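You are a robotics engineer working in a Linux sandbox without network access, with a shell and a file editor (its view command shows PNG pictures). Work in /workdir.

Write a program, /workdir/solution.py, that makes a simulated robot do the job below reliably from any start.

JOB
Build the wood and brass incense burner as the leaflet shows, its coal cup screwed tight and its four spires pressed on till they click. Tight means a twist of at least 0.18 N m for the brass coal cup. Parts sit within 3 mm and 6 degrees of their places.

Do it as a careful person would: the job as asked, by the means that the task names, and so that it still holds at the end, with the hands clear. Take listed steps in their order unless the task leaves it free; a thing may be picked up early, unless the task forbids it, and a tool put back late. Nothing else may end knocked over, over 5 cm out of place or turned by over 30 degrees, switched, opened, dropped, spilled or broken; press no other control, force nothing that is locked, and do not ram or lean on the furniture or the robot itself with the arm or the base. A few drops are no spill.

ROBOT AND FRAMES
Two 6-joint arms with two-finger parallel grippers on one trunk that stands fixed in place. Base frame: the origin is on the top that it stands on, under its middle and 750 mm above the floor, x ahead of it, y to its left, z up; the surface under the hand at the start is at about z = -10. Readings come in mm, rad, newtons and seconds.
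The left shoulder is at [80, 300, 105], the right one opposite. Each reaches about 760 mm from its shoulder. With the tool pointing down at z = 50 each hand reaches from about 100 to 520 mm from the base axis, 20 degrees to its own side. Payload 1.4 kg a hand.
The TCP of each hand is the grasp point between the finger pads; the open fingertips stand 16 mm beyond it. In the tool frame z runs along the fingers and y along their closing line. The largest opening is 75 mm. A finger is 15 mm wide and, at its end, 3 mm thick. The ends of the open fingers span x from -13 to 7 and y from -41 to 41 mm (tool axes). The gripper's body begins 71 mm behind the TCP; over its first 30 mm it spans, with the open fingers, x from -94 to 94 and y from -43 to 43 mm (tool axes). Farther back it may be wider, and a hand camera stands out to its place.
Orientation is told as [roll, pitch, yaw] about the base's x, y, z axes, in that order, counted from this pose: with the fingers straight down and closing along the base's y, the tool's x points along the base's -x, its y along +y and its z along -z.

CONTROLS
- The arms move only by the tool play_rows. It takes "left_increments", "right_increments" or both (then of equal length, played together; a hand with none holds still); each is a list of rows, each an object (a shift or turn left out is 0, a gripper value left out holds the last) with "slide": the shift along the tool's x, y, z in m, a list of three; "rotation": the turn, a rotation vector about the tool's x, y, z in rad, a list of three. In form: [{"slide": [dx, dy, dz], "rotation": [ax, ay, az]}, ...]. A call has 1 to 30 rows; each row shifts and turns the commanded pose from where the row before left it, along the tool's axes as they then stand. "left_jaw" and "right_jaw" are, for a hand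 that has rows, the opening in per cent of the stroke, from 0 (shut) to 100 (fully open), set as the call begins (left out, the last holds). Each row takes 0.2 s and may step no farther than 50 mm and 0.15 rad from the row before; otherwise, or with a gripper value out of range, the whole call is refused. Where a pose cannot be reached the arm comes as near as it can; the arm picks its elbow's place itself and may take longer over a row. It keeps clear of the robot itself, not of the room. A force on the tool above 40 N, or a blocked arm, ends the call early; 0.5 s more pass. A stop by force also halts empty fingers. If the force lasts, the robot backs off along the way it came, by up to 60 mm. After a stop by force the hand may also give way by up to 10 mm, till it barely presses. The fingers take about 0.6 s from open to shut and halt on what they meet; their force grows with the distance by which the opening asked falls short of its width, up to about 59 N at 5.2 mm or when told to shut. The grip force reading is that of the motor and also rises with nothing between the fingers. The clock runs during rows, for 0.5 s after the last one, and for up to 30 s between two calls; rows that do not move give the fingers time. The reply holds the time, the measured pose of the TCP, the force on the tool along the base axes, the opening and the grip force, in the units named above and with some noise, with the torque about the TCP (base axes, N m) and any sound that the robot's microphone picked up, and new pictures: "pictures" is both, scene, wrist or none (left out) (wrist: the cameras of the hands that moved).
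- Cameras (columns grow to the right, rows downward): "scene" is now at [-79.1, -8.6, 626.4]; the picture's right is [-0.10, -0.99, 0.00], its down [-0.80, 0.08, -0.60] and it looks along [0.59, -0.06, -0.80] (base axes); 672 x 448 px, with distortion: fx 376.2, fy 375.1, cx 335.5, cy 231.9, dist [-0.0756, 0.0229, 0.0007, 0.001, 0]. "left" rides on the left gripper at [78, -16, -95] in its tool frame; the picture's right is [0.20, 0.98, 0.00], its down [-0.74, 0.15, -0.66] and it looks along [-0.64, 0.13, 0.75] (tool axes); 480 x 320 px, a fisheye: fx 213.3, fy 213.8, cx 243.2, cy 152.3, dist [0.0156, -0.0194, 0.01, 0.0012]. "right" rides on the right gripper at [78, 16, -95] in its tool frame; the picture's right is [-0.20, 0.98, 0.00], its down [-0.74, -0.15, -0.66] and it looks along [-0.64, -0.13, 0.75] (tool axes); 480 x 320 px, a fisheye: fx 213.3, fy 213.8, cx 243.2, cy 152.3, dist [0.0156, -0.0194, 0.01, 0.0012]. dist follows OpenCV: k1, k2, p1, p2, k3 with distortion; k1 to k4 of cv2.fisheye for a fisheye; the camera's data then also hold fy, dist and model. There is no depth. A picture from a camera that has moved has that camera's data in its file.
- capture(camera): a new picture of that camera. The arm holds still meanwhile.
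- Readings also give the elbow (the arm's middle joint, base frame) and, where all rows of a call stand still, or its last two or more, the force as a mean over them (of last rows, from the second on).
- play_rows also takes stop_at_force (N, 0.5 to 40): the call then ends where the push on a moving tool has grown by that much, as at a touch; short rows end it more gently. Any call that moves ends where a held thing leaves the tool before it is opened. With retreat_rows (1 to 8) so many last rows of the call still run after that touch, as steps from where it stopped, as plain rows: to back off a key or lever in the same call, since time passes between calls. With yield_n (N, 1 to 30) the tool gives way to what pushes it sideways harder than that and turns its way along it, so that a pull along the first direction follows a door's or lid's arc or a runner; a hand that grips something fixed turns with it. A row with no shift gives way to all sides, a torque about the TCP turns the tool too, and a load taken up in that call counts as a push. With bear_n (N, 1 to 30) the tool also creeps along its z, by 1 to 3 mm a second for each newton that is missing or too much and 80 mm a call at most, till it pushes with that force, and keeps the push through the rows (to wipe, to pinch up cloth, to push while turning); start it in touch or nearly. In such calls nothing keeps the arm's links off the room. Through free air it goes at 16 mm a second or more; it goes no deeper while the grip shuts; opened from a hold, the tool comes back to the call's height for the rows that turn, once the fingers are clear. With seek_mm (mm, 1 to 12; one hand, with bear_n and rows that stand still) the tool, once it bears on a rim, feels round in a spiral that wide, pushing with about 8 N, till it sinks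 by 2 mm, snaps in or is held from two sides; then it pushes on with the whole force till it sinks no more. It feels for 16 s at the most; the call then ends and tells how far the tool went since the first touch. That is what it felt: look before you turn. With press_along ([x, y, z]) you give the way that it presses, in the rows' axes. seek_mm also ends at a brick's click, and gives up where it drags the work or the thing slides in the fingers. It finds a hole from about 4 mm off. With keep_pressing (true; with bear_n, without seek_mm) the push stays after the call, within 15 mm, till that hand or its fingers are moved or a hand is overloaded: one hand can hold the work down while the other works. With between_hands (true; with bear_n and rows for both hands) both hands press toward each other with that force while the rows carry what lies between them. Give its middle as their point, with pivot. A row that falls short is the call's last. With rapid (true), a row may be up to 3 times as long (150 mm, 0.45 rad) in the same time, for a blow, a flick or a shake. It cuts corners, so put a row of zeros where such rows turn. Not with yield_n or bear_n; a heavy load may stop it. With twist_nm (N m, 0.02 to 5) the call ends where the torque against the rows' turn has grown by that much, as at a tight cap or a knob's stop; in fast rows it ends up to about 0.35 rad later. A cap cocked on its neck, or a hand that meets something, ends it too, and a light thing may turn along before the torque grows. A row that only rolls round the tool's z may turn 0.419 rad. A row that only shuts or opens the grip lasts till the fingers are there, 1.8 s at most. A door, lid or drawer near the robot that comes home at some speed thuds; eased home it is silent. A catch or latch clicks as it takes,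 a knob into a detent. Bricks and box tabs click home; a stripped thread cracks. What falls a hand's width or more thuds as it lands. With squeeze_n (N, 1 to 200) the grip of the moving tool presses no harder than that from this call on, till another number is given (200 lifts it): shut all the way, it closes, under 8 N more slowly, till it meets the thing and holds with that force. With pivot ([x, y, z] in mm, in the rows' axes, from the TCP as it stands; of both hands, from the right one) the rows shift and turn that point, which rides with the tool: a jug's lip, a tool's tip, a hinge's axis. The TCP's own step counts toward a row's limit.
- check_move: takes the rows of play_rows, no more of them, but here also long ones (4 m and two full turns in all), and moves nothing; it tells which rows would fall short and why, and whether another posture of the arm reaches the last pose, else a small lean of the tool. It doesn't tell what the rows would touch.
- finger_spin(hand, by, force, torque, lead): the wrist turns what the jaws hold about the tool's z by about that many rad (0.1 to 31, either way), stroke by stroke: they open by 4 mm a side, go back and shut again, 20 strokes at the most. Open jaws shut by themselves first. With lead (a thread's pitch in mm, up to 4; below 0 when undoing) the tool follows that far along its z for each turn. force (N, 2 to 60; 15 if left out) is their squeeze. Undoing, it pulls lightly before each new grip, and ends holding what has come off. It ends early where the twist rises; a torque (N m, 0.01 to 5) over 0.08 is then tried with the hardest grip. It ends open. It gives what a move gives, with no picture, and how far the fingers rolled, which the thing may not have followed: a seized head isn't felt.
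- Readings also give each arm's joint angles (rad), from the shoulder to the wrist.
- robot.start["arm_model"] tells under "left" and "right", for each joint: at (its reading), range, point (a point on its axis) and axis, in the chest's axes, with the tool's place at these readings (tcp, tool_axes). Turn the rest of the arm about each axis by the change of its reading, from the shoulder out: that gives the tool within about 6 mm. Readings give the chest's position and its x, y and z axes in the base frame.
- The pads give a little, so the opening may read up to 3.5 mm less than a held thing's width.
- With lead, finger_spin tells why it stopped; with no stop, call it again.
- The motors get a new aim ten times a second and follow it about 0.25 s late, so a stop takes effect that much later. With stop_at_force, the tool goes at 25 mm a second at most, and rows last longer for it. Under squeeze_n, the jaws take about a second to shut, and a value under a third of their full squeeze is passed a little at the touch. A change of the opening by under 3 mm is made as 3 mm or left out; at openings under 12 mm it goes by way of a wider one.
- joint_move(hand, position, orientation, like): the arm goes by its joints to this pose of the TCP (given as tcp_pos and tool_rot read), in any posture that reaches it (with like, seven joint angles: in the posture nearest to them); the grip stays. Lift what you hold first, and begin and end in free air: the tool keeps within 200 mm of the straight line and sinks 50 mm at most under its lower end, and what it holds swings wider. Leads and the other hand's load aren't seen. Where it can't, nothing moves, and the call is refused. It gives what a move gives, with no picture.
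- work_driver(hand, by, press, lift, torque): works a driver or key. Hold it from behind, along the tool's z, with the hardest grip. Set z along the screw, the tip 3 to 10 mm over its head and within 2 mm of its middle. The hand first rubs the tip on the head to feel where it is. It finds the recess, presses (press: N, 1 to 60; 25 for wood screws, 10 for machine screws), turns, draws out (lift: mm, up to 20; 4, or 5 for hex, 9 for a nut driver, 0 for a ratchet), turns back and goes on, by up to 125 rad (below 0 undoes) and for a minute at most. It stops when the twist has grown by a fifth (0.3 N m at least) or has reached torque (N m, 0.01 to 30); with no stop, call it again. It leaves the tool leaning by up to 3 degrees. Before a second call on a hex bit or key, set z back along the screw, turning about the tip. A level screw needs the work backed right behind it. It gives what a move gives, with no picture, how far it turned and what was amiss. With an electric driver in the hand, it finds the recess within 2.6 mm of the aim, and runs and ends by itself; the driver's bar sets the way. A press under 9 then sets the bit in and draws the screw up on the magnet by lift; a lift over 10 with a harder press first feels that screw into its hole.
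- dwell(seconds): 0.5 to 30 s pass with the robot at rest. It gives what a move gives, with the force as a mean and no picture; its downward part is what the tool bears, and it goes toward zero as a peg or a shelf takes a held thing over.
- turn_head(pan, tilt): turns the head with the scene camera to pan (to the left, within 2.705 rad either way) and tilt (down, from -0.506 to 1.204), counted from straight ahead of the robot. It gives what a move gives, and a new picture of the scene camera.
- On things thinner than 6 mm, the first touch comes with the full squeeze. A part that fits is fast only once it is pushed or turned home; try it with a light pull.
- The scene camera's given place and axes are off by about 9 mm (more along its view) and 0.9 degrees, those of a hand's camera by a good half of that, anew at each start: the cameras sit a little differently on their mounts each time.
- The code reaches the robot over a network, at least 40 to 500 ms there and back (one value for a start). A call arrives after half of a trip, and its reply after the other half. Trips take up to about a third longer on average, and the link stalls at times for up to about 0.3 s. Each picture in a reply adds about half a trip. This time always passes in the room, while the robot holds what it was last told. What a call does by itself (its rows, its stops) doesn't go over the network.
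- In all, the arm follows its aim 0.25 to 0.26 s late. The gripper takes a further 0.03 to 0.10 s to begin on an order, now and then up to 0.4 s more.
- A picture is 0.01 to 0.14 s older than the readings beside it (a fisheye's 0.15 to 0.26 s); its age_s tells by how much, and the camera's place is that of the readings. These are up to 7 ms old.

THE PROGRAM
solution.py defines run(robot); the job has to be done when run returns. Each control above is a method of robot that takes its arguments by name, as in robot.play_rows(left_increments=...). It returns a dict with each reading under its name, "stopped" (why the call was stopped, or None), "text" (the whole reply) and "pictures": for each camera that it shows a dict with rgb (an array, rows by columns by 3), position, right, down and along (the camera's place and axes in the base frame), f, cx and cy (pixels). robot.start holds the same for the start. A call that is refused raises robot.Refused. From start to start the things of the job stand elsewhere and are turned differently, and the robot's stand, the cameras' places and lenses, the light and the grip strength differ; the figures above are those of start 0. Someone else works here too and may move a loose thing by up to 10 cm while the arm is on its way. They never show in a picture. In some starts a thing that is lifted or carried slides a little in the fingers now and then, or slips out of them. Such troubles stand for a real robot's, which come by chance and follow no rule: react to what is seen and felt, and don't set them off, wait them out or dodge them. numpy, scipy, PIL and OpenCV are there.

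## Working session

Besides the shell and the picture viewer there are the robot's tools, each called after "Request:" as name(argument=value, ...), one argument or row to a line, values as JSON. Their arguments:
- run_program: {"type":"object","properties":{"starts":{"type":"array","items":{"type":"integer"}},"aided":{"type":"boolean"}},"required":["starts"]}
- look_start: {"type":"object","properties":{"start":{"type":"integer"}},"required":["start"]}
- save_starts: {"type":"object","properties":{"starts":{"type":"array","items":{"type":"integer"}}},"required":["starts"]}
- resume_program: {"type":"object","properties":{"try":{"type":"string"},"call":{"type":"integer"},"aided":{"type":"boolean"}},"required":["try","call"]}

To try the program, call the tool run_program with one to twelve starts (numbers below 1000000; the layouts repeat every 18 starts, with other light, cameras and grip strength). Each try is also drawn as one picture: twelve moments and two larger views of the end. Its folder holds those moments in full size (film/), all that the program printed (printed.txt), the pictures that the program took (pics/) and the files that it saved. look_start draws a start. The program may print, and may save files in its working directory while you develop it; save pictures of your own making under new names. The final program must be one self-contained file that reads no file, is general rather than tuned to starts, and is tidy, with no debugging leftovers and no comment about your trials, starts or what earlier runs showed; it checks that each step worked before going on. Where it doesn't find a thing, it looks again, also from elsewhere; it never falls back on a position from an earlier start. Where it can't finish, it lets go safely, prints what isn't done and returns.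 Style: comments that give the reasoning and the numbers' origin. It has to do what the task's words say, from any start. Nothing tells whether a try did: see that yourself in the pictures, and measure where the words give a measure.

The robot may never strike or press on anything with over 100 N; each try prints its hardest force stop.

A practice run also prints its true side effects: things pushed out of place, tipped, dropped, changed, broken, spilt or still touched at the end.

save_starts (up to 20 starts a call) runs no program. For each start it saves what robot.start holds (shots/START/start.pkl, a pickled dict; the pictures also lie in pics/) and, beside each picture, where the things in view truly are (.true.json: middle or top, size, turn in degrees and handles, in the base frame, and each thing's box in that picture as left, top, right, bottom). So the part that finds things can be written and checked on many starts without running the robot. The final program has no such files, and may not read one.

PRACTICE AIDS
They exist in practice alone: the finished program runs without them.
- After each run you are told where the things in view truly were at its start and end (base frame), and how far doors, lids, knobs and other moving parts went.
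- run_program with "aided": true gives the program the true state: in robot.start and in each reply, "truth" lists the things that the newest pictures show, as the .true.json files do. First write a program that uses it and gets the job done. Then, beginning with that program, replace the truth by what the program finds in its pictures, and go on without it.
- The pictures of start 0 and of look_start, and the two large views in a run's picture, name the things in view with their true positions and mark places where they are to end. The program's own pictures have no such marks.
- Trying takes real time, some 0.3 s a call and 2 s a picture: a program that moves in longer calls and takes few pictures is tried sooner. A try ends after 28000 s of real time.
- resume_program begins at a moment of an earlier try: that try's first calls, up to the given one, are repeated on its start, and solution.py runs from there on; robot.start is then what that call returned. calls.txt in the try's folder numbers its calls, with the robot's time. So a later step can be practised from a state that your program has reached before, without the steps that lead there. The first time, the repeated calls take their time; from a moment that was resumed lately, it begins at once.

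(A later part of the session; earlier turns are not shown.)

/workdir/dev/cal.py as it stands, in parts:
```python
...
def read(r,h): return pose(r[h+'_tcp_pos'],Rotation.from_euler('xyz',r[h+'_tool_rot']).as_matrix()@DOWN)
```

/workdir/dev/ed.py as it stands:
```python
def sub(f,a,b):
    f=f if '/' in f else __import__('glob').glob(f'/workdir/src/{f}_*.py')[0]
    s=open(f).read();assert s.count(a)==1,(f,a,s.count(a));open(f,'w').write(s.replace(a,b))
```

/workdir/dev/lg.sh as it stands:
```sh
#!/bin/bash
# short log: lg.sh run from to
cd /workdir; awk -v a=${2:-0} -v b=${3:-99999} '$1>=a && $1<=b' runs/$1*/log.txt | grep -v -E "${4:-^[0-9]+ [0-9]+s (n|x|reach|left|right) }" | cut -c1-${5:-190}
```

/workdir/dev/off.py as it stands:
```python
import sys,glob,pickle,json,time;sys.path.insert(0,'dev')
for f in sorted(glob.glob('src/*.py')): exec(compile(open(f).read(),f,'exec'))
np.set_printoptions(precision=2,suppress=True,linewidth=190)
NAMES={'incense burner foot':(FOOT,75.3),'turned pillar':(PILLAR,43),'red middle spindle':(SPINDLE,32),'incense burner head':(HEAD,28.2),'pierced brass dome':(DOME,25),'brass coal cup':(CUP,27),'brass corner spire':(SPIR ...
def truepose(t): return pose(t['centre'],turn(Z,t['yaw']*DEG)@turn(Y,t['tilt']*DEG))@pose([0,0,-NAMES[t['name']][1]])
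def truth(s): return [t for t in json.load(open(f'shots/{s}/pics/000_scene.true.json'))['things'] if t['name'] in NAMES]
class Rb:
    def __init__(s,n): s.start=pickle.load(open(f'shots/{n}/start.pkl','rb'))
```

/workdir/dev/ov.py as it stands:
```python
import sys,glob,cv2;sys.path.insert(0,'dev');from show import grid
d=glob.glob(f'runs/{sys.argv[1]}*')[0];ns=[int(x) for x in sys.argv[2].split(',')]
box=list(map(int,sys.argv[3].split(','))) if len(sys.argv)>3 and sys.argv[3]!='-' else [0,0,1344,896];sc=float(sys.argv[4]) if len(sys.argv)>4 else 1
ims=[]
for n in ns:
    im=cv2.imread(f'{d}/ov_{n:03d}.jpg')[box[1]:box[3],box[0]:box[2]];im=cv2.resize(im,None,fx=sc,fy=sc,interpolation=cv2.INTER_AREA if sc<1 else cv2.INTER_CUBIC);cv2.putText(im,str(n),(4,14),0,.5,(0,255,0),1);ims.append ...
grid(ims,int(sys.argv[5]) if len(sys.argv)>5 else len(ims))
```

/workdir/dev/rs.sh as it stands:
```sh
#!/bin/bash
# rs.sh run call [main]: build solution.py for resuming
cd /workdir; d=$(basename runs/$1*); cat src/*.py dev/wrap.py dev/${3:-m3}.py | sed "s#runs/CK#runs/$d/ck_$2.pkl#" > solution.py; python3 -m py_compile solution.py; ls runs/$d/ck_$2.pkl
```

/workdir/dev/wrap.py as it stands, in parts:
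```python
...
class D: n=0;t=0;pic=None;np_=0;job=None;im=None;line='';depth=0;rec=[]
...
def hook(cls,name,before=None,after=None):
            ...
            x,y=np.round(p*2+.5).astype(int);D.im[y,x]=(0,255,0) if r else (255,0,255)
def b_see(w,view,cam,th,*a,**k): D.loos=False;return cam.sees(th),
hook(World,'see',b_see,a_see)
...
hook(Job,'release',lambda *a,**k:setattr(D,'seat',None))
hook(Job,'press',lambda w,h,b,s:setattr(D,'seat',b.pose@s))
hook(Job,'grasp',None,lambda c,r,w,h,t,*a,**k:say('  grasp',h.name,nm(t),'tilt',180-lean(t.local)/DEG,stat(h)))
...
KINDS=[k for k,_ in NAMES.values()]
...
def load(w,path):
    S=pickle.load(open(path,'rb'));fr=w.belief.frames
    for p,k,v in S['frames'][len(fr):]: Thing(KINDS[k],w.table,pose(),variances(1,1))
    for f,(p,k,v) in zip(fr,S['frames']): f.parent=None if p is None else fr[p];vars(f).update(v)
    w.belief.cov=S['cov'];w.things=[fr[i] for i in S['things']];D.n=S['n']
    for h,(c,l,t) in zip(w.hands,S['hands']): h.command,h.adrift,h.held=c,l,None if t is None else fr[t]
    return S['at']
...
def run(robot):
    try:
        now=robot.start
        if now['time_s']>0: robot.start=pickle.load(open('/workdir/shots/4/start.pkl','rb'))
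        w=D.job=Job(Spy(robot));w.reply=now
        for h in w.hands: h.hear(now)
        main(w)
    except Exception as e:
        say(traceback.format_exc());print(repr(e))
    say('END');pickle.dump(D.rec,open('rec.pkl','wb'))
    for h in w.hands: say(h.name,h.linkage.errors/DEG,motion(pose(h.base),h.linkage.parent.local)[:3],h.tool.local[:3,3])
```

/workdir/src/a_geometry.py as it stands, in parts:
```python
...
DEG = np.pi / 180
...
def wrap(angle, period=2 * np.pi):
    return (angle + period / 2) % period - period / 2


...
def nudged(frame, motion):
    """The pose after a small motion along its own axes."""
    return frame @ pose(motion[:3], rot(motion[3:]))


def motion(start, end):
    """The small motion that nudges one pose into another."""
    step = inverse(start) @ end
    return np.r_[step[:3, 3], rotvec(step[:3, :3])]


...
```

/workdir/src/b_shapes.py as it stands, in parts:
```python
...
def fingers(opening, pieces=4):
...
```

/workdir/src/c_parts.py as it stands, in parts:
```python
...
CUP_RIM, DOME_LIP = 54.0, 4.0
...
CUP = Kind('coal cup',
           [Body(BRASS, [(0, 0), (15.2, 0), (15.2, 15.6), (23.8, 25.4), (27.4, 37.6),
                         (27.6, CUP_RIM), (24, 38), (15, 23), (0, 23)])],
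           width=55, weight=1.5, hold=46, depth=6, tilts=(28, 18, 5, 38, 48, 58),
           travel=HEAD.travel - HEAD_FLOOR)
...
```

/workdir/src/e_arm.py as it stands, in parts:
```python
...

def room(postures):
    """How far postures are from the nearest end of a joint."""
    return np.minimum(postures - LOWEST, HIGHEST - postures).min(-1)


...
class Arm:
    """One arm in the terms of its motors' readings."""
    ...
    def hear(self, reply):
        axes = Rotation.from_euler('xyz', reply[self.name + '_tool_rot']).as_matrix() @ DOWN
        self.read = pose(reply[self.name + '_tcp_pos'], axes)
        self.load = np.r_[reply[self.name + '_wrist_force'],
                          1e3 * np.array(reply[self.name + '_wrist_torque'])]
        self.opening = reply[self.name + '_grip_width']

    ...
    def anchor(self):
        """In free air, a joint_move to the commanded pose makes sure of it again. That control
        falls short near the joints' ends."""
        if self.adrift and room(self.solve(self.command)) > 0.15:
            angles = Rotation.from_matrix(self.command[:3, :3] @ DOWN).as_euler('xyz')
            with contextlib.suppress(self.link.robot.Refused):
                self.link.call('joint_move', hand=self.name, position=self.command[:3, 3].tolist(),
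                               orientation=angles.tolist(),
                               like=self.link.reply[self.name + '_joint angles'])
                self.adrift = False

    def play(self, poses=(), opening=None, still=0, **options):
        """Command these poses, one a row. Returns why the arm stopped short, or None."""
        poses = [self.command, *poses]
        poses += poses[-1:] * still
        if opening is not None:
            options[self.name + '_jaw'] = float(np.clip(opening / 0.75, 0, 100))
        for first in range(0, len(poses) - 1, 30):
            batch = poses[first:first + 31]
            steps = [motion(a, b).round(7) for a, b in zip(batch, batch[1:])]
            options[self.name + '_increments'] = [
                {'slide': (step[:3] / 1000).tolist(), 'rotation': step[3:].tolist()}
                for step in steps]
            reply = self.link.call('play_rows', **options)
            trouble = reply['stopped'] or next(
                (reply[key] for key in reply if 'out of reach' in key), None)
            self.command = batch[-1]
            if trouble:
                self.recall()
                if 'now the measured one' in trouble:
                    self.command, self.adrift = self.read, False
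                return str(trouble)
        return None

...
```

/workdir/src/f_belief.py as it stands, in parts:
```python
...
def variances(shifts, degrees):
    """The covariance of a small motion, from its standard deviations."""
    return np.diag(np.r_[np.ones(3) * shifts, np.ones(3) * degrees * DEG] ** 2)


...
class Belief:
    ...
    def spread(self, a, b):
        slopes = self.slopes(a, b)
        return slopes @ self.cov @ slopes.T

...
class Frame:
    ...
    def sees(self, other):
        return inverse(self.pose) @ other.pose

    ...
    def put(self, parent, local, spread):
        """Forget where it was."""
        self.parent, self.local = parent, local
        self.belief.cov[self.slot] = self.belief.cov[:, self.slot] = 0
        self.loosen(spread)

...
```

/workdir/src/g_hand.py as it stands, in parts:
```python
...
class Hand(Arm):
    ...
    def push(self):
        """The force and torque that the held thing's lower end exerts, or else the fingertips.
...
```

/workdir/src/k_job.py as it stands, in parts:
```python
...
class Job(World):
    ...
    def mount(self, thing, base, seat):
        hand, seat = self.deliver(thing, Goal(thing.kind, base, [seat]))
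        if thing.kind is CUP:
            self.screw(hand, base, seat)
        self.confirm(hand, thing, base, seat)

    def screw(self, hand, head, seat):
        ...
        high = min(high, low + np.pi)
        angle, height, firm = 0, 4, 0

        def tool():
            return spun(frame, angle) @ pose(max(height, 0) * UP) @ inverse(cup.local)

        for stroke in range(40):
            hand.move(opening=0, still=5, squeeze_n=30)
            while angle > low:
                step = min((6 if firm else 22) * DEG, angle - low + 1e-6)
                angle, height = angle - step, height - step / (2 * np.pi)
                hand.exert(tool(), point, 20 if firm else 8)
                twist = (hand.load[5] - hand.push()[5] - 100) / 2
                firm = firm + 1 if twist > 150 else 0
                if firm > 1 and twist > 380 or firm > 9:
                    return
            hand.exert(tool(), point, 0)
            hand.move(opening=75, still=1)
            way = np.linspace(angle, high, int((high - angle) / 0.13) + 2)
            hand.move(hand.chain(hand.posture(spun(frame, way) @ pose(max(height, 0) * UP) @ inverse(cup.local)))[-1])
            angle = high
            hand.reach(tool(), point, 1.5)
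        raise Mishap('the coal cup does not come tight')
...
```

```bash
cd /workdir && grep ' x (' runs/022*/log.txt | sed -E 's/.*x \(([0-9.]+),\).*tz (-?[0-9]+) (-?[0-9]+).*/\1:\2,\3/' | tr '\n' ' '; n=$(grep 'confirmed cup' runs/022*/log.txt | cut -d' ' -f1); dev/lg.sh 022 $((${n:-280}-7)) 999 'left \[|right \[' 160 | head -70
```

```text
8:-195,60 8:-169,20 8:-132,50 8:-86,20 8:-56,10 0:-20,30 8:-275,30 8:-206,60 8:-134,90 8:-165,70 8:-183,70 8:-128,30 8:-115,20 0:42,30 8:-179,50 8:-245,60 8:-168,50 8:-141,60 8:-199,80 8:-120,-40 8:-61,40 0:-22,10 8:-199,0 8:-120,100 8:-170,50 8:-229,60 8:-140,70 8:-151,0 8:-191,70 0:-27,20 8:-239,20 8:-173,80 8:-103,70 8:-139,60 8:-105,70 8:-118,-50 8:-196,20 0:-18,10 8:-197,100 8:-146,80 8:-203,110 8:-185,60 8:-113,80 8:-97,-50 8:-22,10 0:-18,20 8:-288,30 8:-161,60 8:-210,120 8:-216,20 8:-202,20 8:-41,-50 8:-73,50 0:-22,-20 8:-238,30 8:-209,-10 8:-207,110 8:-214,10 8:-243,30 8:-72,10 8:-92,40 0:-17,30 8:-354,20 8:-319,80 8:-174,70 8:-239,90 8:-166,40 8:-89,90 8:-119,40 0:-2,50 8:-240,40 8:-214,70 8:-125,70 8:-222,40 8:-149,80 8:-150,50 8:-217,70 0:-61,40 8:-236,20 8:-258,110 8:-253,80 8:-255,170 20:-238,120 8:-338,60 8:-354,180 20:-189,0 0:-104,60 8:-549,380 20:-699,430 274 376s reach 8 [ 0. -0.2 -0. ] push [ 0.1 0.2 -0.6]
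274 376s lower off [ 0.2 0. 14.2] [ 0.1 -0. 0.1] push [ 0.1 0.2 -0.6] tz -21 -30 F [-0.3 -0.6 1.2] w 54.3 sd [1.1 1. 0.8 0.5 0.7 5.4]
275 377s n off [-0.5 0.1 11.4] [0.3 0.2 0.2] push [ 0.1 0.3 -0.4] tz -70 20 F [1.2 1.2 1.5] w 54.3
276 379s n off [ 0.4 -0.4 8.5] [ 0.1 -0.1 0.2] push [-0. 0.2 -0.1] tz -121 -10 F [-0.1 -1.1 0.5] w 54.3
277 380s n off [0.8 0.6 5.8] [ 0.1 0.1 -0.3] push [0. 0.1 0. ] tz -33 20 F [ 0.2 -0.6 0.5] w 54.3
278 381s n off [ 0.9 -0.1 3.6] [-0.3 -0.4 -0.1] push [ 0. 0.1 -0.4] tz -11 -20 F [-1.9 -1.8 -1.5] w 54.3
279 382s n off [ 0.7 -0.3 3.4] [-0.4 -0.3 -0.1] push [ 0.3 0.4 -1.8] tz 10 -10 F [-0.6 -0.8 -0.7] w 54.3
280 384s n off [ 0.9 -0.2 3.2] [-0.4 -0.3 -0.1] push [ 0.7 0.7 -3.3] tz 31 -30 F [ 0.5 0.1 -1.3] w 54.3
280 384s lowered 3.21 off [ 0.9 -0.2 3.2] [-0.4 -0.3 -0.1] push [ 0.7 0.7 -3.3] tz 31 -30 F [ 0.5 0.1 -1.3] w 54.3
282 387s x (8,) off [0.6 0.5 2.4] [ 0.2 -0. -20.8] push [-0.3 -0.1 -8.7] tz -195 60 F [ 1.3 -2.2 -5. ] w 54.6
283 388s x (8,) off [1.1 0.6 2.4] [ 0.5 0.1 -43.1] push [-0.3 -0.3 -8.6] tz -169 20 F [ 0.7 -0. -6. ] w 54.6
284 390s x (8,) off [1.7 0.7 2. ] [ 0.4 0. -65.3] push [-0.3 -0.3 -8.5] tz -132 50 F [-0.6 2. -7.2] w 54.6
285 391s x (8,) off [1.4 0.6 2.1] [ 0.5 -0. -87.7] push [-0.2 -0.2 -8.6] tz -86 20 F [ 0.5 1.9 -5.2] w 54.6
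286 392s x (8,) off [1.5 0.6 2.1] [ 0.5 -0. -89.8] push [-0.1 -0.2 -8.6] tz -56 10 F [-0.2 0.4 -6.3] w 54.6
287 393s x (0,) off [ 1.5 -0.6 3. ] [ 0.3 -0.4 -90. ] push [-0.2 -0.2 -1.1] tz -20 30 F [0.8 0.5 1.9] w 54.6
289 399s reach 0 [-0.4 1.1 0.5] push [-0.1 0.1 -1.4]
291 403s x (8,) off [-1.3 1.4 1.8] [ 0.5 0.3 29.3] push [ 0. 0.2 -8.6] tz -275 30 F [ 0.9 0.4 -7.3] w 53.8
292 404s x (8,) off [-1.3 2. 1.8] [0.6 0.6 7.2] push [-0. 0.1 -8.8] tz -206 60 F [ 0.2 -1.5 -8.1] w 53.8
293 405s x (8,) off [0.1 2.8 1.6] [ 0.6 0.2 -15.1] push [ 0. -0.2 -8.8] tz -134 90 F [-1.4 -0.5 -7.9] w 53.8
294 406s x (8,) off [0.5 2.5 1.5] [ 0.6 0. -37. ] push [-0.1 -0.3 -8.7] tz -165 70 F [ 2.9 2.5 -4.8] w 53.8
295 408s x (8,) off [1.8 2.5 1.5] [ 0.7 -0. -58.9] push [-0.1 -0.4 -8.7] tz -183 70 F [ 1.1 2.4 -4.8] w 53.8
296 409s x (8,) off [1.7 2. 1.3] [ 1. -0. -81.5] push [-0. -0.4 -8.6] tz -128 30 F [ 1.6 1.3 -5.9] w 53.8
297 410s x (8,) off [1.5 1.9 1.1] [ 1.2 0.2 -89.7] push [ 0. -0.4 -8.4] tz -115 20 F [ 1.1 2.5 -5.3] w 53.8
298 411s x (0,) off [2.4 1.3 2.2] [ 0.7 -0.3 -90.2] push [ 0.2 -0.4 -1. ] tz 42 30 F [1.3 1.1 2.5] w 53.8
301 418s n off [ 0. -0.8 3.3] [ 0.1 0.2 50.3] push [-0.2 0.3 -1.3] tz -56 10 F [1.8 1.4 1.9] w 74.8
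301 418s reach 1 [-0.8 0. 0. ] push [-0.2 0.3 -1.3]
303 422s x (8,) off [-0.3 1.3 2. ] [ 0.4 -0.2 28.8] push [ 0.1 -0.1 -8.8] tz -179 50 F [-1.3 -1.6 -7.7] w 53.8
304 424s x (8,) off [-0.4 1.4 1.8] [ 0.6 -0.2 7.2] push [ 0. -0.1 -8.9] tz -245 60 F [-0. -1.6 -4.9] w 53.8
305 425s x (8,) off [0.3 1.9 1.5] [ 0.9 0. -15.1] push [-0. -0.3 -8.7] tz -168 50 F [ 0.6 -2. -6.7] w 53.8
306 426s x (8,) off [1.4 2. 1.2] [ 0.6 -0.1 -37.1] push [-0.2 -0.4 -8.6] tz -141 60 F [ 0.4 0.3 -7.7] w 53.5
307 427s x (8,) off [1.7 1.8 1.2] [ 1. 0. -59.1] push [-0.1 -0.4 -8.5] tz -199 80 F [ 0.3 0.6 -7.1] w 53.5
308 429s x (8,) off [1.5 0.7 1.1] [ 1. -0.3 -81.8] push [-0.1 -0.4 -8.6] tz -120 -40 F [ -0.8 -1.4 -10.5] w 53.5
309 430s x (8,) off [1.4 1.6 1.2] [ 0.9 -0. -89.9] push [ 0. -0.3 -8.7] tz -61 40 F [ 1.5 1.1 -4.5] w 53.5
310 431s x (0,) off [1.8 0.1 2. ] [ 0.7 -0.3 -90.1] push [-0. -0.3 -1. ] tz -22 10 F [-0.4 0.7 -0.1] w 53.5
313 438s n off [-0.5 -0.8 2.7] [-0.1 0.3 50.2] push [-0.2 0.5 -1.6] tz -90 30 F [1.8 0.3 1.1] w 74.5
313 438s reach 1 [-0.7 0.6 0.3] push [-0.2 0.5 -1.6]
315 442s x (8,) off [-1.5 0.4 1.8] [ 0.3 -0.1 28.7] push [ 0. 0.1 -9.1] tz -199 0 F [-2.1 -2.2 -7.9] w 54.6
316 443s x (8,) off [-0.3 2. 1.5] [0.4 0.2 6.8] push [ 0. -0. -9.] tz -120 100 F [ 0.7 1.8 -5.3] w 54.6
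317 444s x (8,) off [0.3 1.7 1.7] [ 0.6 0.1 -15. ] push [ 0. -0.1 -9. ] tz -170 50 F [ 0.6 -1.4 -6.1] w 54.6
318 446s x (8,) off [0.2 1.3 1.6] [ 0.4 -0.3 -36.8] push [-0.1 -0.2 -9.1] tz -229 60 F [ 0.8 0.2 -7.3] w 54.6
319 447s x (8,) off [1.7 2.1 1.3] [ 0.6 -0.1 -59.2] push [-0. -0.3 -8.9] tz -140 70 F [ 1.1 1.5 -5.4] w 54.6
320 448s x (8,) off [2.1 1.5 1.3] [ 0.8 -0.2 -81.3] push [-0. -0.4 -8.9] tz -151 0 F [ 0.9 0.1 -7.6] w 54.6
321 449s x (8,) off [1.6 1.7 1.3] [ 0.7 -0.1 -89.1] push [-0. -0.3 -9. ] tz -191 70 F [-2. -0.1 -5.4] w 54.6
322 451s x (0,) off [ 1.5 -0.1 2.3] [ 0.5 -0.2 -90. ] push [ 0. -0.3 -1.3] tz -27 20 F [1.9 0.8 0.4] w 54.6
325 457s n off [-0.7 0.3 2.1] [-0. 0.4 50. ] push [-0.1 0.6 -1.5] tz -33 30 F [0.7 0.8 1.5] w 74.5
325 457s reach 1 [0.4 0.7 0.5] push [-0.1 0.6 -1.5]
327 461s x (8,) off [-1.3 1. 1.2] [ 0.5 0.2 29.1] push [ 0. 0.2 -8.9] tz -239 20 F [ 0.8 -0.6 -7.9] w 54.0
328 463s x (8,) off [-0.4 2. 1.1] [ 0.3 -0. 7. ] push [ 0. -0. -9.] tz -173 80 F [ -2.4 -0.3 -10. ] w 54.0
329 464s x (8,) off [0.2 2.3 1.2] [ 0.5 0.2 -15.3] push [ 0.1 -0.1 -9.1] tz -103 70 F [-1.5 -0.9 -8.2] w 54.0
330 465s x (8,) off [0.8 2.2 0.7] [ 0.4 -0.1 -37.1] push [-0.1 -0.3 -8.9] tz -139 60 F [ 0.7 0.2 -6.3] w 54.0
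331 466s x (8,) off [1.2 2.3 0.8] [ 0.8 0.1 -59.4] push [ 0.1 -0.3 -8.9] tz -105 70 F [ 0.8 2.5 -4.3] w 54.0
332 468s x (8,) off [1.5 0.6 0.5] [ 0.8 -0.2 -81.7] push [-0.2 -0.3 -8.6] tz -118 -50 F [ -0.7 -2.8 -10.9] w 54.0
333 468s x (8,) off [1.5 1.7 0.5] [ 0.7 0. -89.1] push [-0.1 -0.3 -8.8] tz -196 20 F [-0.2 -0.6 -7.3] w 54.0
334 470s x (0,) off [2. 0.6 1.5] [ 0.4 -0.2 -89.9] push [ 0. -0.3 -1.2] tz -18 10 F [-0.3 1.8 -0.3] w 54.0
337 477s n off [-0.8 0.6 1.9] [ 0.1 0.2 50.2] push [-0.1 0.7 -1.6] tz -63 -10 F [ 0.7 -0.3 0.5] w 75.0
337 477s reach 1 [0.6 0.8 0.3] push [-0.1 0.7 -1.6]
339 481s x (8,) off [-0.3 0.3 1.3] [ 0.2 -0.2 28.9] push [ 0. 0. -9.1] tz -197 100 F [-1. -1.1 -7.9] w 53.5
340 482s x (8,) off [0.5 1.6 1.3] [0.6 0.1 6.9] push [ 0.1 -0.1 -9. ] tz -146 80 F [-1.4 -1. -7.6] w 53.5
341 483s x (8,) off [0.6 1.2 1.1] [ 0.6 -0. -14.9] push [-0. -0.2 -9. ] tz -203 110 F [-1.3 -1.2 -8.6] w 53.5
342 485s x (8,) off [1.7 0.7 1.2] [ 0.1 -0.5 -36.9] push [-0.2 -0.3 -9.1] tz -185 60 F [-0.9 -0.5 -8.8] w 53.5
343 486s x (8,) off [1.1 0.1 1.1] [ 0.5 -0.2 -59.6] push [-0.2 -0.2 -8.9] tz -113 80 F [-0.9 -2.1 -9.9] w 53.5
344 487s x (8,) off [ 0.8 -0.5 0.7] [ 0.4 -0.4 -81.8] push [-0.3 -0.2 -8.8] tz -97 -50 F [-0.9 -2. -9.3] w 53.5
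345 488s x (8,) off [0.7 0.5 0.6] [ 0.5 -0. -90. ] push [-0.1 -0.1 -8.8] tz -22 10 F [ 0.5 2.1 -4.3] w 53.5
346 490s x (0,) off [ 1.3 -0.7 1.5] [ 0.3 -0.2 -90. ] push [-0.1 -0.2 -1.2] tz -18 20 F [1.4 1.6 2.7] w 53.5
349 496s n off [-1. 0.2 2.4] [-0. 0.1 50.2] push [-0. 0.8 -2.3] tz -117 0 F [-0.1 -1. -0.2] w 75.0
349 496s reach 1 [ 0.3 1. -0.6] push [-0. 0.8 -2.3]
351 500s x (8,) off [-1.2 0.7 1.1] [ 0.4 0.2 29.3] push [ 0.1 0.3 -9.2] tz -288 30 F [ 1.5 0.6 -4.4] w 54.6
352 502s x (8,) off [0.3 1.4 1.2] [0.2 0.2 7. ] push [ 0.1 0.1 -9.3] tz -161 60 F [-1.9 -0.9 -7.5] w 54.6
353 503s x (8,) off [0.5 1.5 1. ] [ 0.4 0.1 -14.7] push [ 0. -0. -9.2] tz -210 120 F [-0.3 -0.2 -5. ] w 54.6
354 504s x (8,) off [0.8 0.9 0.6] [ 0.2 -0.1 -36.8] push [-0.2 -0.1 -9. ] tz -216 20 F [ 0.4 -0. -5.5] w 54.6
```

```bash
cd /workdir && cat > dev/drift.py <<'E'
exec(open('dev/off.py').read())
R=pickle.load(open(glob.glob(f'runs/{sys.argv[1]}*')[0]+'/rec.pkl','rb'))
class L: reply=R[0][2]
S=pickle.load(open('runs/018_start4/ck_250.pkl','rb'))
for d1,d2 in ((9,9),(4,4),(4,3),(5,5),(5,4),(3,3)):
  a=Arm(L,'right',-1);a.command=S['hands'][1][0];out=[]
  for i,(n,k,r) in enumerate(R):
    if n!='play_rows': continue
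    a.hear(r)
    for row in k[a.name+'_increments']: a.command=nudged(a.command,np.r_[np.round(row['slide'],d1)*1e3,np.round(row['rotation'],d2)])
    if i>35 and len(k[a.name+'_increments'])>15: out.append(motion(a.read,a.command)/np.r_[1,1,1,DEG,DEG,DEG])
  print(d1,d2,np.mean(out[:2],0),np.mean(out[-2:],0))
E
python3 dev/drift.py 022; dev/lg.sh 022 412 | head -3
```

```text
9 9 [-1.46 -0.44  0.01 -0.22 -0.18  0.09] [-2.28 -1.13  1.64  0.09 -0.75  0.16]
4 4 [-0.91  0.08 -0.14 -0.22 -0.19  0.06] [-0.38 -0.26  0.05  0.29 -0.61  0.34]
4 3 [-2.19 -0.5  -0.25 -0.11  0.57  0.04] [-2.39 -0.66 -0.11  2.36  4.71 -1.39]
5 5 [-1.47 -0.5   0.01 -0.22 -0.18  0.09] [-2.44 -1.36  1.83  0.08 -0.75  0.17]
5 4 [-1.42 -0.48  0.01 -0.22 -0.19  0.06] [-2.37 -1.33  1.79  0.29 -0.61  0.34]
3 3 [-7.12  2.    5.87 -0.11  0.57  0.04] [-31.76  61.09  32.7    2.36   4.71  -1.39]
418 614s   pic8 r: foot+74(2.2,-0.0) head+71(1.2,-1.0,L) pilla0?71 pilla1?0 pilla2?0 pilla3?0 cup-2 spind?0
418 614s MISHAP the coal cup does not sit right
418 614s Traceback (most recent call last): File "solution.py", line 1683, in run main(w) ~~~~^^^ File "solution.py", line 1689, in main load(w,'/workdir/runs/018_start4/ck_250.pkl');tries(w
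```

```bash
cd /workdir && python3 dev/ov.py 022 8 250,250,720,640 1.5
```

```text
(no output)
```

View /workdir/v/a.png

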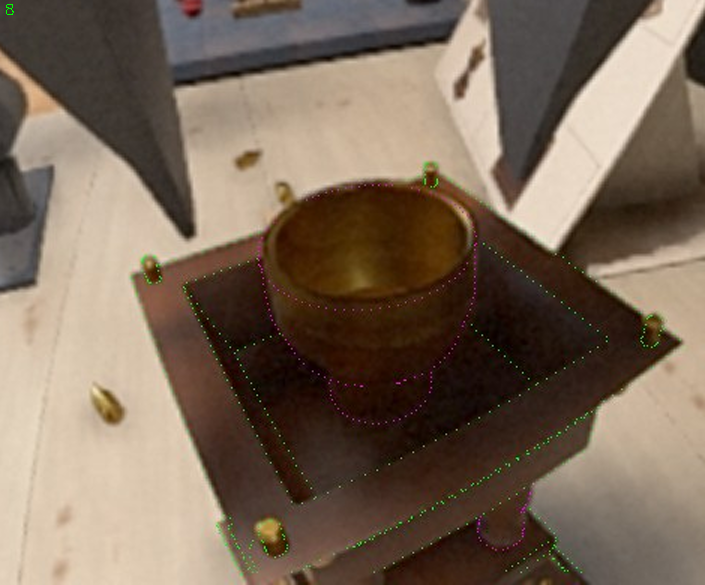

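```bash
cd /workdir && python3 - <<'E'
exec(open('dev/ed.py').read())
sub('c',"(27.6, CUP_RIM), (24, 38)","(27.6, CUP_RIM), (25, CUP_RIM), (24.5, 38)")
sub('e','''        poses = [self.command, *poses]
        poses += poses[-1:] * still
''','''        poses = [*poses] + [self.command, *poses][-1:] * still
''')
sub('e','''        for first in range(0, len(poses) - 1, 30):
            batch = poses[first:first + 31]
            steps = [motion(a, b).round(7) for a, b in zip(batch, batch[1:])]
            options[self.name + '_increments'] = [
                {'slide': (step[:3] / 1000).tolist(), 'rotation': step[3:].tolist()}
                for step in steps]
''','''        for first in range(0, len(poses), 30):
            rows = options[self.name + '_increments'] = []
            for aim in poses[first:first + 30]:
                # The robot takes four decimals; the next row makes up for the rounding.
                step = (motion(self.command, aim) / ROW_UNITS).round(4)
                rows.append({'slide': step[:3].tolist(), 'rotation': step[3:].tolist()})
                self.command = nudged(self.command, step * ROW_UNITS)
''')
sub('e',"            self.command = batch[-1]\n","")
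sub('e',"\n\ndef room(","ROW_UNITS = np.repeat([1000, 1], 3)\n\n\ndef room(")
sub('e',"if self.adrift and room(","if room(")
sub('k','''            self.screw(hand, base, seat)
''','''            self.screw(hand, base, seat)
            thing.put(base, seat, variances(0.2, 0.2))
''')
sub('k',"            while angle > low:","            while angle > low + 5 * DEG:")
sub('k',"angle - low + 1e-6)","angle - low)")
sub('k',"twist = (hand.load[5] - hand.push()[5] - 100) / 2","twist = hand.load[5]")
sub('k',"twist > 380","twist > 330")
sub('dev/wrap.py',"def b_see(w,view,cam,th,*a,**k): D.loos=False;return cam.sees(th),","""D.fits=[]
def b_see(w,view,cam,th,*a,**k):
    sh={id(k.shape):i for i,k in enumerate(KINDS)};sh.update({id(fingers(h.opening)):float(h.opening) for h in w.hands})
    D.fits.append(dict(pic=D.np_,n=D.n,kind=KINDS.index(th.kind),held=any(h.held is th for h in w.hands),start=cam.sees(th),spread=w.belief.spread(cam,th),slack=th.slack,
        scene=[(sh.get(id(s)) if id(s) in sh else (s.bodies[0].middles,s.bodies[0].radii),f) for s,f in w.scene(cam,[th])]))
    D.loos=False;return cam.sees(th),""")
sub('dev/wrap.py',"pickle.dump(D.rec,open('rec.pkl','wb'))","pickle.dump(D.rec,open('rec.pkl','wb'));pickle.dump(D.fits,open('fits.pkl','wb'))")
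sub('dev/wrap.py',"hook(Job,'press'","hook(Job,'screw',lambda *a:setattr(D,'seat',None))\nhook(Hand,'exert',None,lambda c,r,h,t,p,f:h.held and h.held.kind is CUP and print(f'{f}:{h.load[5]:.0f},{-h.push()[5]:.0f}',end=' ' if f else '\\n',file=open('screw.txt','a')))\nhook(Job,'press'")
E
df -h . | tail -1; du -sh runs; dev/rs.sh 018 250
```

```text
/dev/vda        252G  2.1G   80G   3% /
690M	runs
runs/018_start4/ck_250.pkl
```

Request:
resume_program(
  try="018_start4",
  call=250,
  aided=true,
)

```text
start 4: the program ran to its end; ended at 930 s after 371 calls; force stops 0; side effects: none; picture: runs/023_start4/film.png
truly, at the start (base frame, mm): incense burner foot middle [284.0, -118.0, 68.0], turned 11.0 degrees; turned pillar middle [373.0, 164.0, 44.0], turned -90.0 degrees; turned pillar middle [373.0, 112.0, 44.0], turned -90.0 degrees; turned pillar middle [321.0, 164.0, 44.0], turned -90.0 degrees; turned pillar middle [321.0, 112.0, 44.0], turned -90.0 degrees; red middle spindle middle [359.0, 292.0, 24.0], turned -28.0 degrees; incense burner head middle [249.0, -399.0, 20.0], turned -147.0 degrees; pierced brass dome middle [513.0, -202.0, 17.0], turned 109.0 degrees; brass coal cup middle [522.0, -103.0, 19.0], turned 49.0 degrees; brass corner spire middle [335.0, -11.0, 0.0], turned -158.0 degrees; brass corner spire middle [323.0, 239.0, 0.0], turned 90.0 degrees; brass corner spire middle [158.0, 38.0, 0.0], turned 113.0 degrees; brass corner spire middle [310.0, 316.0, 0.0], turned 32.0 degrees; pillar holder middle [347.0, 138.0, 2.0], turned -90.0 degrees; leaflet middle [597.0, 206.0, 125.0], turned -107.0 degrees; tin of brass polish middle [647.0, -496.0, 6.0], turned -84.0 degrees
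truly, at the end (base frame, mm): incense burner foot middle [285.0, -116.0, 68.0], turned 8.0 degrees; turned pillar middle [319.0, -142.0, 78.0], turned -100.0 degrees; turned pillar middle [311.0, -82.0, 78.0], turned 173.0 degrees; turned pillar middle [259.0, -149.0, 78.0], turned -158.0 degrees; turned pillar middle [252.0, -90.0, 78.0], turned -98.0 degrees; red middle spindle middle [285.0, -116.0, 78.0], turned -91.0 degrees; incense burner head middle [285.0, -116.0, 138.0], turned 7.0 degrees; pierced brass dome middle [513.0, -202.0, 17.0], turned 109.0 degrees; brass coal cup middle [285.0, -116.0, 159.0], turned 18.0 degrees; brass corner spire middle [227.0, -70.0, 175.0], turned 151.0 degrees; brass corner spire middle [331.0, -58.0, 175.0], turned 127.0 degrees; brass corner spire middle [324.0, -202.0, 0.0], turned 139.0 degrees; brass corner spire middle [310.0, 316.0, 0.0], turned 32.0 degrees; pillar holder middle [346.0, 138.0, 2.0], turned -89.0 degrees
Mishap('the spire is not where it was')
```

```bash
cd /workdir && tail -2 runs/023*/screw.txt; n=$(grep 'confirmed cup' runs/023*/log.txt | cut -d' ' -f1); dev/lg.sh 023 $((${n:-400})) 999 'left \[|right \[' 160 | head -60
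```

```text
8:10,161 8:40,111 8:90,92 8:150,190 8:190,121 20:80,179 8:80,5 0:70,-43
8:200,398 20:340,501 0.5:0,-0 403 600s   pic8 r: foot+89(2.3,0.9,L) head+78(0.4,0.7) pilla0+89(2.1,-0.6,L) pilla1?0 pilla2?0 pilla3?0 cup-30 spind?0
403 600s confirmed cup None [-0. -0. 0. 0. -0. 0.]
403 600s MOUNT spire0
403 600s plan spire0 right 7.47 [223.3 151.7 7.3] 3.91
406 610s   pic9 r: foot+88(1.8,-1.5) head+73(1.3,-1.0,L) holde+95(2.1,-0.4) pilla0?0 pilla1+87(0.5,-0.1) pilla3?0 spind+0(0.1,-0.2) spire0+97(2.0,0.9)
408 613s   pic10 r: foot+82(0.3,-0.2) head+78(0.2,0.0) holde+97(0.8,-0.2) pilla0+84(1.5,2.0,L) pilla1+83(0.3,0.1) pilla3?0 spind+66(0.1,0.0) spire0+98(0.0,0.0)
410 616s   pic11 r: foot+80(0.7,-0.2) spire0+100(0.2,0.2)
411 617s reach 1 [0.4 1. 0.6] push [-0.2 0.2 -1.2]
412 619s grasp right spire0 tilt 90.13 push [-0.1 0.2 -1.5] tz -14 20 F [ 0.8 0.2 -0.8] w 14.0
414 622s   pic12 r: spire0+77(0.6,0.0)
418 632s   pic13 r: holde+97(1.8,-0.4) spire0+71(0.1,0.0)
419 632s   pic14 s: holde?0 spire0?0
419 632s reach 0 [-0.4 0.1 -2.3] push [-0.2 -0.4 1.3]
420 632s   pic15 r: holde+98(0.0,0.0) spire0+71(0.0,0.0)
428 640s reach 8 [-0.6 0.5 0.6] push [-0.3 -0.2 0. ]
428 640s lower off [-7.1 2. 0.8] [ 0.2 -0.1 0.1] push [-0.3 -0.2 0. ] tz 18 -10 F [-0.6 -0.9 0.3] w 14.0 sd [1.2 1.9 1.9 0.6 1. 2. ]
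429 641s n off [-6.3 1.3 -0.3] [-0.1 -0.1 0.1] push [-0.2 -0. -0.5] tz 22 -20 F [-0.2 0.3 -0.6] w 14.0
430 642s n off [-4.6 1.1 -1. ] [-0.2 0.2 -0.3] push [ 0.1 0.2 -0.8] tz -22 -20 F [-0.2 -2.3 0.2] w 14.0
431 643s n off [-2.8 0.6 -0.4] [-0.2 0.2 -0.3] push [ 0.3 0.4 -1.1] tz -65 20 F [-0.8 -3.5 -1.9] w 14.0
432 645s n off [-2.5 0.5 0.1] [ 0.2 -0.3 -0.1] push [ 0.6 1. -1.9] tz -18 30 F [ 0.1 -0. -1.5] w 14.0
433 646s n off [-2.5 0.6 0.5] [0.3 0. 0.4] push [ 0.8 1.1 -2.7] tz 25 -60 F [-0. -0.9 -3.7] w 14.0
434 647s n off [-2.3 0.2 0.1] [-0. 0.2 0.5] push [ 0.9 1.1 -3.3] tz 22 -10 F [ 1.1 3.3 -2.2] w 14.0
434 647s lowered 2.3 off [-2.3 0.2 0.1] [-0. 0.2 0.5] push [ 0.9 1.1 -3.3] tz 22 -10 F [ 1.1 3.3 -2.2] w 14.0
438 652s   pic16 r: holde+100(1.1,-0.0) spire0+91(0.4,0.7)
438 652s plan spire0 left 1.19 None 0.14
444 669s   pic17 l: holde+78(1.6,-0.6) spire0+81(2.0,0.8) spire2+100(1.3,0.6)
446 672s   pic18 l: holde+63(0.7,-0.3) spire0+89(0.0,0.2) spire2+100(0.1,0.1)
448 674s   pic19 l: holde+68(0.2,-0.2) spire0+91(0.0,0.1)
448 674s reach 0 [ 0.3 -0.3 -0.6] push [-0.2 -0. -2. ]
449 676s grasp left spire0 tilt 89.5 push [-0.2 0. -1.5] tz 26 -10 F [ 0.5 0.5 -2. ] w 13.7
451 678s   pic20 l: spire0+80(0.1,0.1)
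455 688s   pic21 l: foot?0 head-26 pilla1+69(1.5,-0.1) pilla2?0 pilla3?0 cup+63(1.0,-0.5) spind?0 spire0+47(0.1,-0.0)
456 688s   pic22 s: foot+86(1.0,0.4) head+67(1.6,0.5,L) pilla1?0 pilla2?69 pilla3?0 cup-18 spind?0 spire0?12
458 692s reach 2 [-0.2 0.4 0.3] push [-1.1 0.5 0.5]
459 692s   pic23 l: foot?0 head-37 pilla1+77(1.3,-0.1) pilla2?0 pilla3?43 cup+69(0.2,0.1) spind?17 spire0-51
467 699s reach 8 [-0.1 -0.2 -0.6] push [-0.1 0.1 0.2]
467 699s lower off [-0. 0.2 12.1] [ 0.1 -0. -0.1] push [-0.1 0.1 0.2] tz 8 30 F [0.4 0.6 0.6] w 13.7 sd [1.5 1.3 1.6 0.8 1.1 3.3]
468 701s n off [ 0.4 0. 12. ] [-0.5 -0.1 0. ] push [-0. 0.1 0.2] tz 6 -10 F [-0.7 0.4 -0.4] w 13.7
469 702s n off [ 0. -0.8 9.9] [-0.3 -0. -0.2] push [-0.2 0.5 0.2] tz 2 -10 F [-0.1 -1.2 -0. ] w 13.7
470 703s n off [-0.8 0.1 7.1] [-0.1 -0.2 0. ] push [ 0.4 -0.2 -0.3] tz -6 -20 F [ 0.1 -0.8 0.1] w 13.7
471 704s n off [0.6 0.1 6. ] [-0.1 -0.3 -0.1] push [-0.2 -0.3 -0.6] tz 109 40 F [ 1.4 -0.6 -0.2] w 13.7
472 706s n off [-0.2 -0.9 4.2] [ 0.1 -0.1 -0.1] push [ 0.1 -0.3 -0.8] tz 84 0 F [-0. 0.8 0.2] w 13.7
473 707s n off [-0.5 -0.7 1.8] [-0.3 0.2 -0. ] push [ 0.7 -0.4 -0.5] tz 26 -20 F [ 0.4 -0.4 -0. ] w 13.7
474 708s n off [ 0. -0.6 1.2] [-0.3 -0.1 0.3] push [ 1. -0.4 -0.6] tz -78 -30 F [-0.1 -1.3 -1.3] w 13.7
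475 709s n off [ 0.8 -0.6 1.1] [-0.7 -0.6 0.2] push [ 0.7 -0.3 -1.2] tz -80 -20 F [ 0.4 -0.8 -1.8] w 13.7
476 710s n off [ 0.7 -0.7 0.9] [-0.6 -0.7 0.1] push [ 0.7 -0.8 -2.2] tz -40 -50 F [ 0.8 -1.5 -0.9] w 13.7
477 712s n off [-0.2 -1.8 0.8] [-0.5 -0.3 -0.4] push [ 1.1 -1.3 -2.7] tz 18 -10 F [ 0.6 -3.1 -0.6] w 13.7
478 713s n off [-0. -1.7 0.7] [-0.6 -0.3 -0.3] push [ 1.2 -1.5 -3. ] tz 99 -60 F [ 0.3 -1.8 -3.3] w 13.7
478 713s lowered 0.7 off [-0. -1.7 0.7] [-0.6 -0.3 -0.3] push [ 1.2 -1.5 -3. ] tz 99 -60 F [ 0.3 -1.8 -3.3] w 13.7
482 718s   pic24 l: foot?0 head+57(1.6,1.1) pilla1+50(0.2,0.0) pilla2?0 pilla3?33 cup-13 spind?0 spire0-35
482 718s MOUNT spire0
485 723s   pic25 l: foot+92(1.1,0.7) head+74(0.4,0.9) pilla1+89(0.0,0.0) pilla2+94(0.2,-0.2) pilla3+0(0.0,-0.0) cup-35 spind?0 spire0+79(1.0,0.4)
487 726s   pic26 l: foot+93(0.3,0.4) head+71(0.1,0.1) pilla0?0 pilla1+96(0.0,0.0) pilla2+91(0.2,-0.2) pilla3+0(0.0,-0.0) cup+46(0.1,-0.3) spind?0 spire0+72(0.1,
489 728s   pic27 l: head+63(0.4,0.1) cup+44(0.1,0.0) spire0+85(0.0,-0.3)
489 728s reach 0 [0.5 0.3 0.5] push [ 0.1 0.1 -0.1]
490 731s grasp left spire0 tilt 31.89 push [ 0. -0. -0.4] tz -45 -20 F [ 0.3 -0.7 -0.1] w 14.0
491 732s x (4,) off [-0.7 -0.3 0.7] [-0.1 -0. -0.1] push [ 0.2 -0.1 -4.6] tz 2 80 F [-0.3 2.8 -7.9] w 14.0
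492 734s x (7,) off [-1.1 -0.5 0.1] [ 0.1 0.3 -0.1] push [ 0.3 -0.1 -7.4] tz -7 60 F [ 0.5 -2.3 -3.9] w 14.0
493 735s x (10,) off [-1. -0.2 -0.2] [ 0.2 0.2 -0.2] push [ 0.1 -0.1 -10.3] tz 5 20 F [ -0.4 1.9 -10.7] w 14.0
494 736s x (13,) off [-1.8 -0.4 -1. ] [ 0.3 0.3 -0.3] push [ 0.1 0. -13.1] tz 15 -40 F [ -0.7 1.9 -14.6] w 14.0
```

```bash
cd /workdir && ls && wc -l src/* dev/* && cat dev/lg.sh dev/mk.sh dev/rs.sh
```

```text
__pycache__
dev
pics
runs
shots
solution.py
src
start0
v
    120 src/a_geometry.py
    194 src/b_shapes.py
     94 src/c_parts.py
    238 src/d_vision.py
    148 src/e_arm.py
    175 src/f_belief.py
    102 src/g_hand.py
    171 src/h_world.py
    122 src/j_plan.py
    207 src/k_job.py
     52 dev/cal.py
     24 dev/cal_fing.py
     55 dev/cal_fing2.py
     41 dev/cal_foot.py
     49 dev/cal_parts.py
     14 dev/cm.py
     12 dev/drift.py
     16 dev/e1.py
     29 dev/e2.py
     48 dev/e3.py
     42 dev/e4.py
     48 dev/e5.py
     26 dev/e6.py
     52 dev/e7.py
      3 dev/ed.py
   7780 dev/err.pkl
     29 dev/err.py
      3 dev/fing.pkl
     15 dev/j.py
      6 dev/k.py
     11 dev/lagl.py
      3 dev/lg.sh
     67 dev/lib0.py
     22 dev/link0.py
      2 dev/m1.py
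     18 dev/m2.py
      2 dev/m3.py
     14 dev/m4.py
      2 dev/mk.sh
     15 dev/mont.py
      8 dev/off.py
      7 dev/ov.py
     14 dev/park.py
     14 dev/plot.py
      3 dev/rs.sh
     17 dev/show.py
     14 dev/st.py
     33 dev/tplan.py
     11 dev/tq.py
    124 dev/wrap.py
  10316 total
#!/bin/bash
# short log: lg.sh run from to
cd /workdir; awk -v a=${2:-0} -v b=${3:-99999} '$1>=a && $1<=b' runs/$1*/log.txt | grep -v -E "${4:-^[0-9]+ [0-9]+s (n|x|reach|left|right) }" | cut -c1-${5:-190}
#!/bin/bash
cd /workdir; cat src/*.py dev/wrap.py dev/$1.py > solution.py; python3 -m py_compile solution.py
#!/bin/bash
# rs.sh run call [main]: build solution.py for resuming
cd /workdir; d=$(basename runs/$1*); cat src/*.py dev/wrap.py dev/${3:-m3}.py | sed "s#runs/CK#runs/$d/ck_$2.pkl#" > solution.py; python3 -m py_compile solution.py; ls runs/$d/ck_$2.pkl
```

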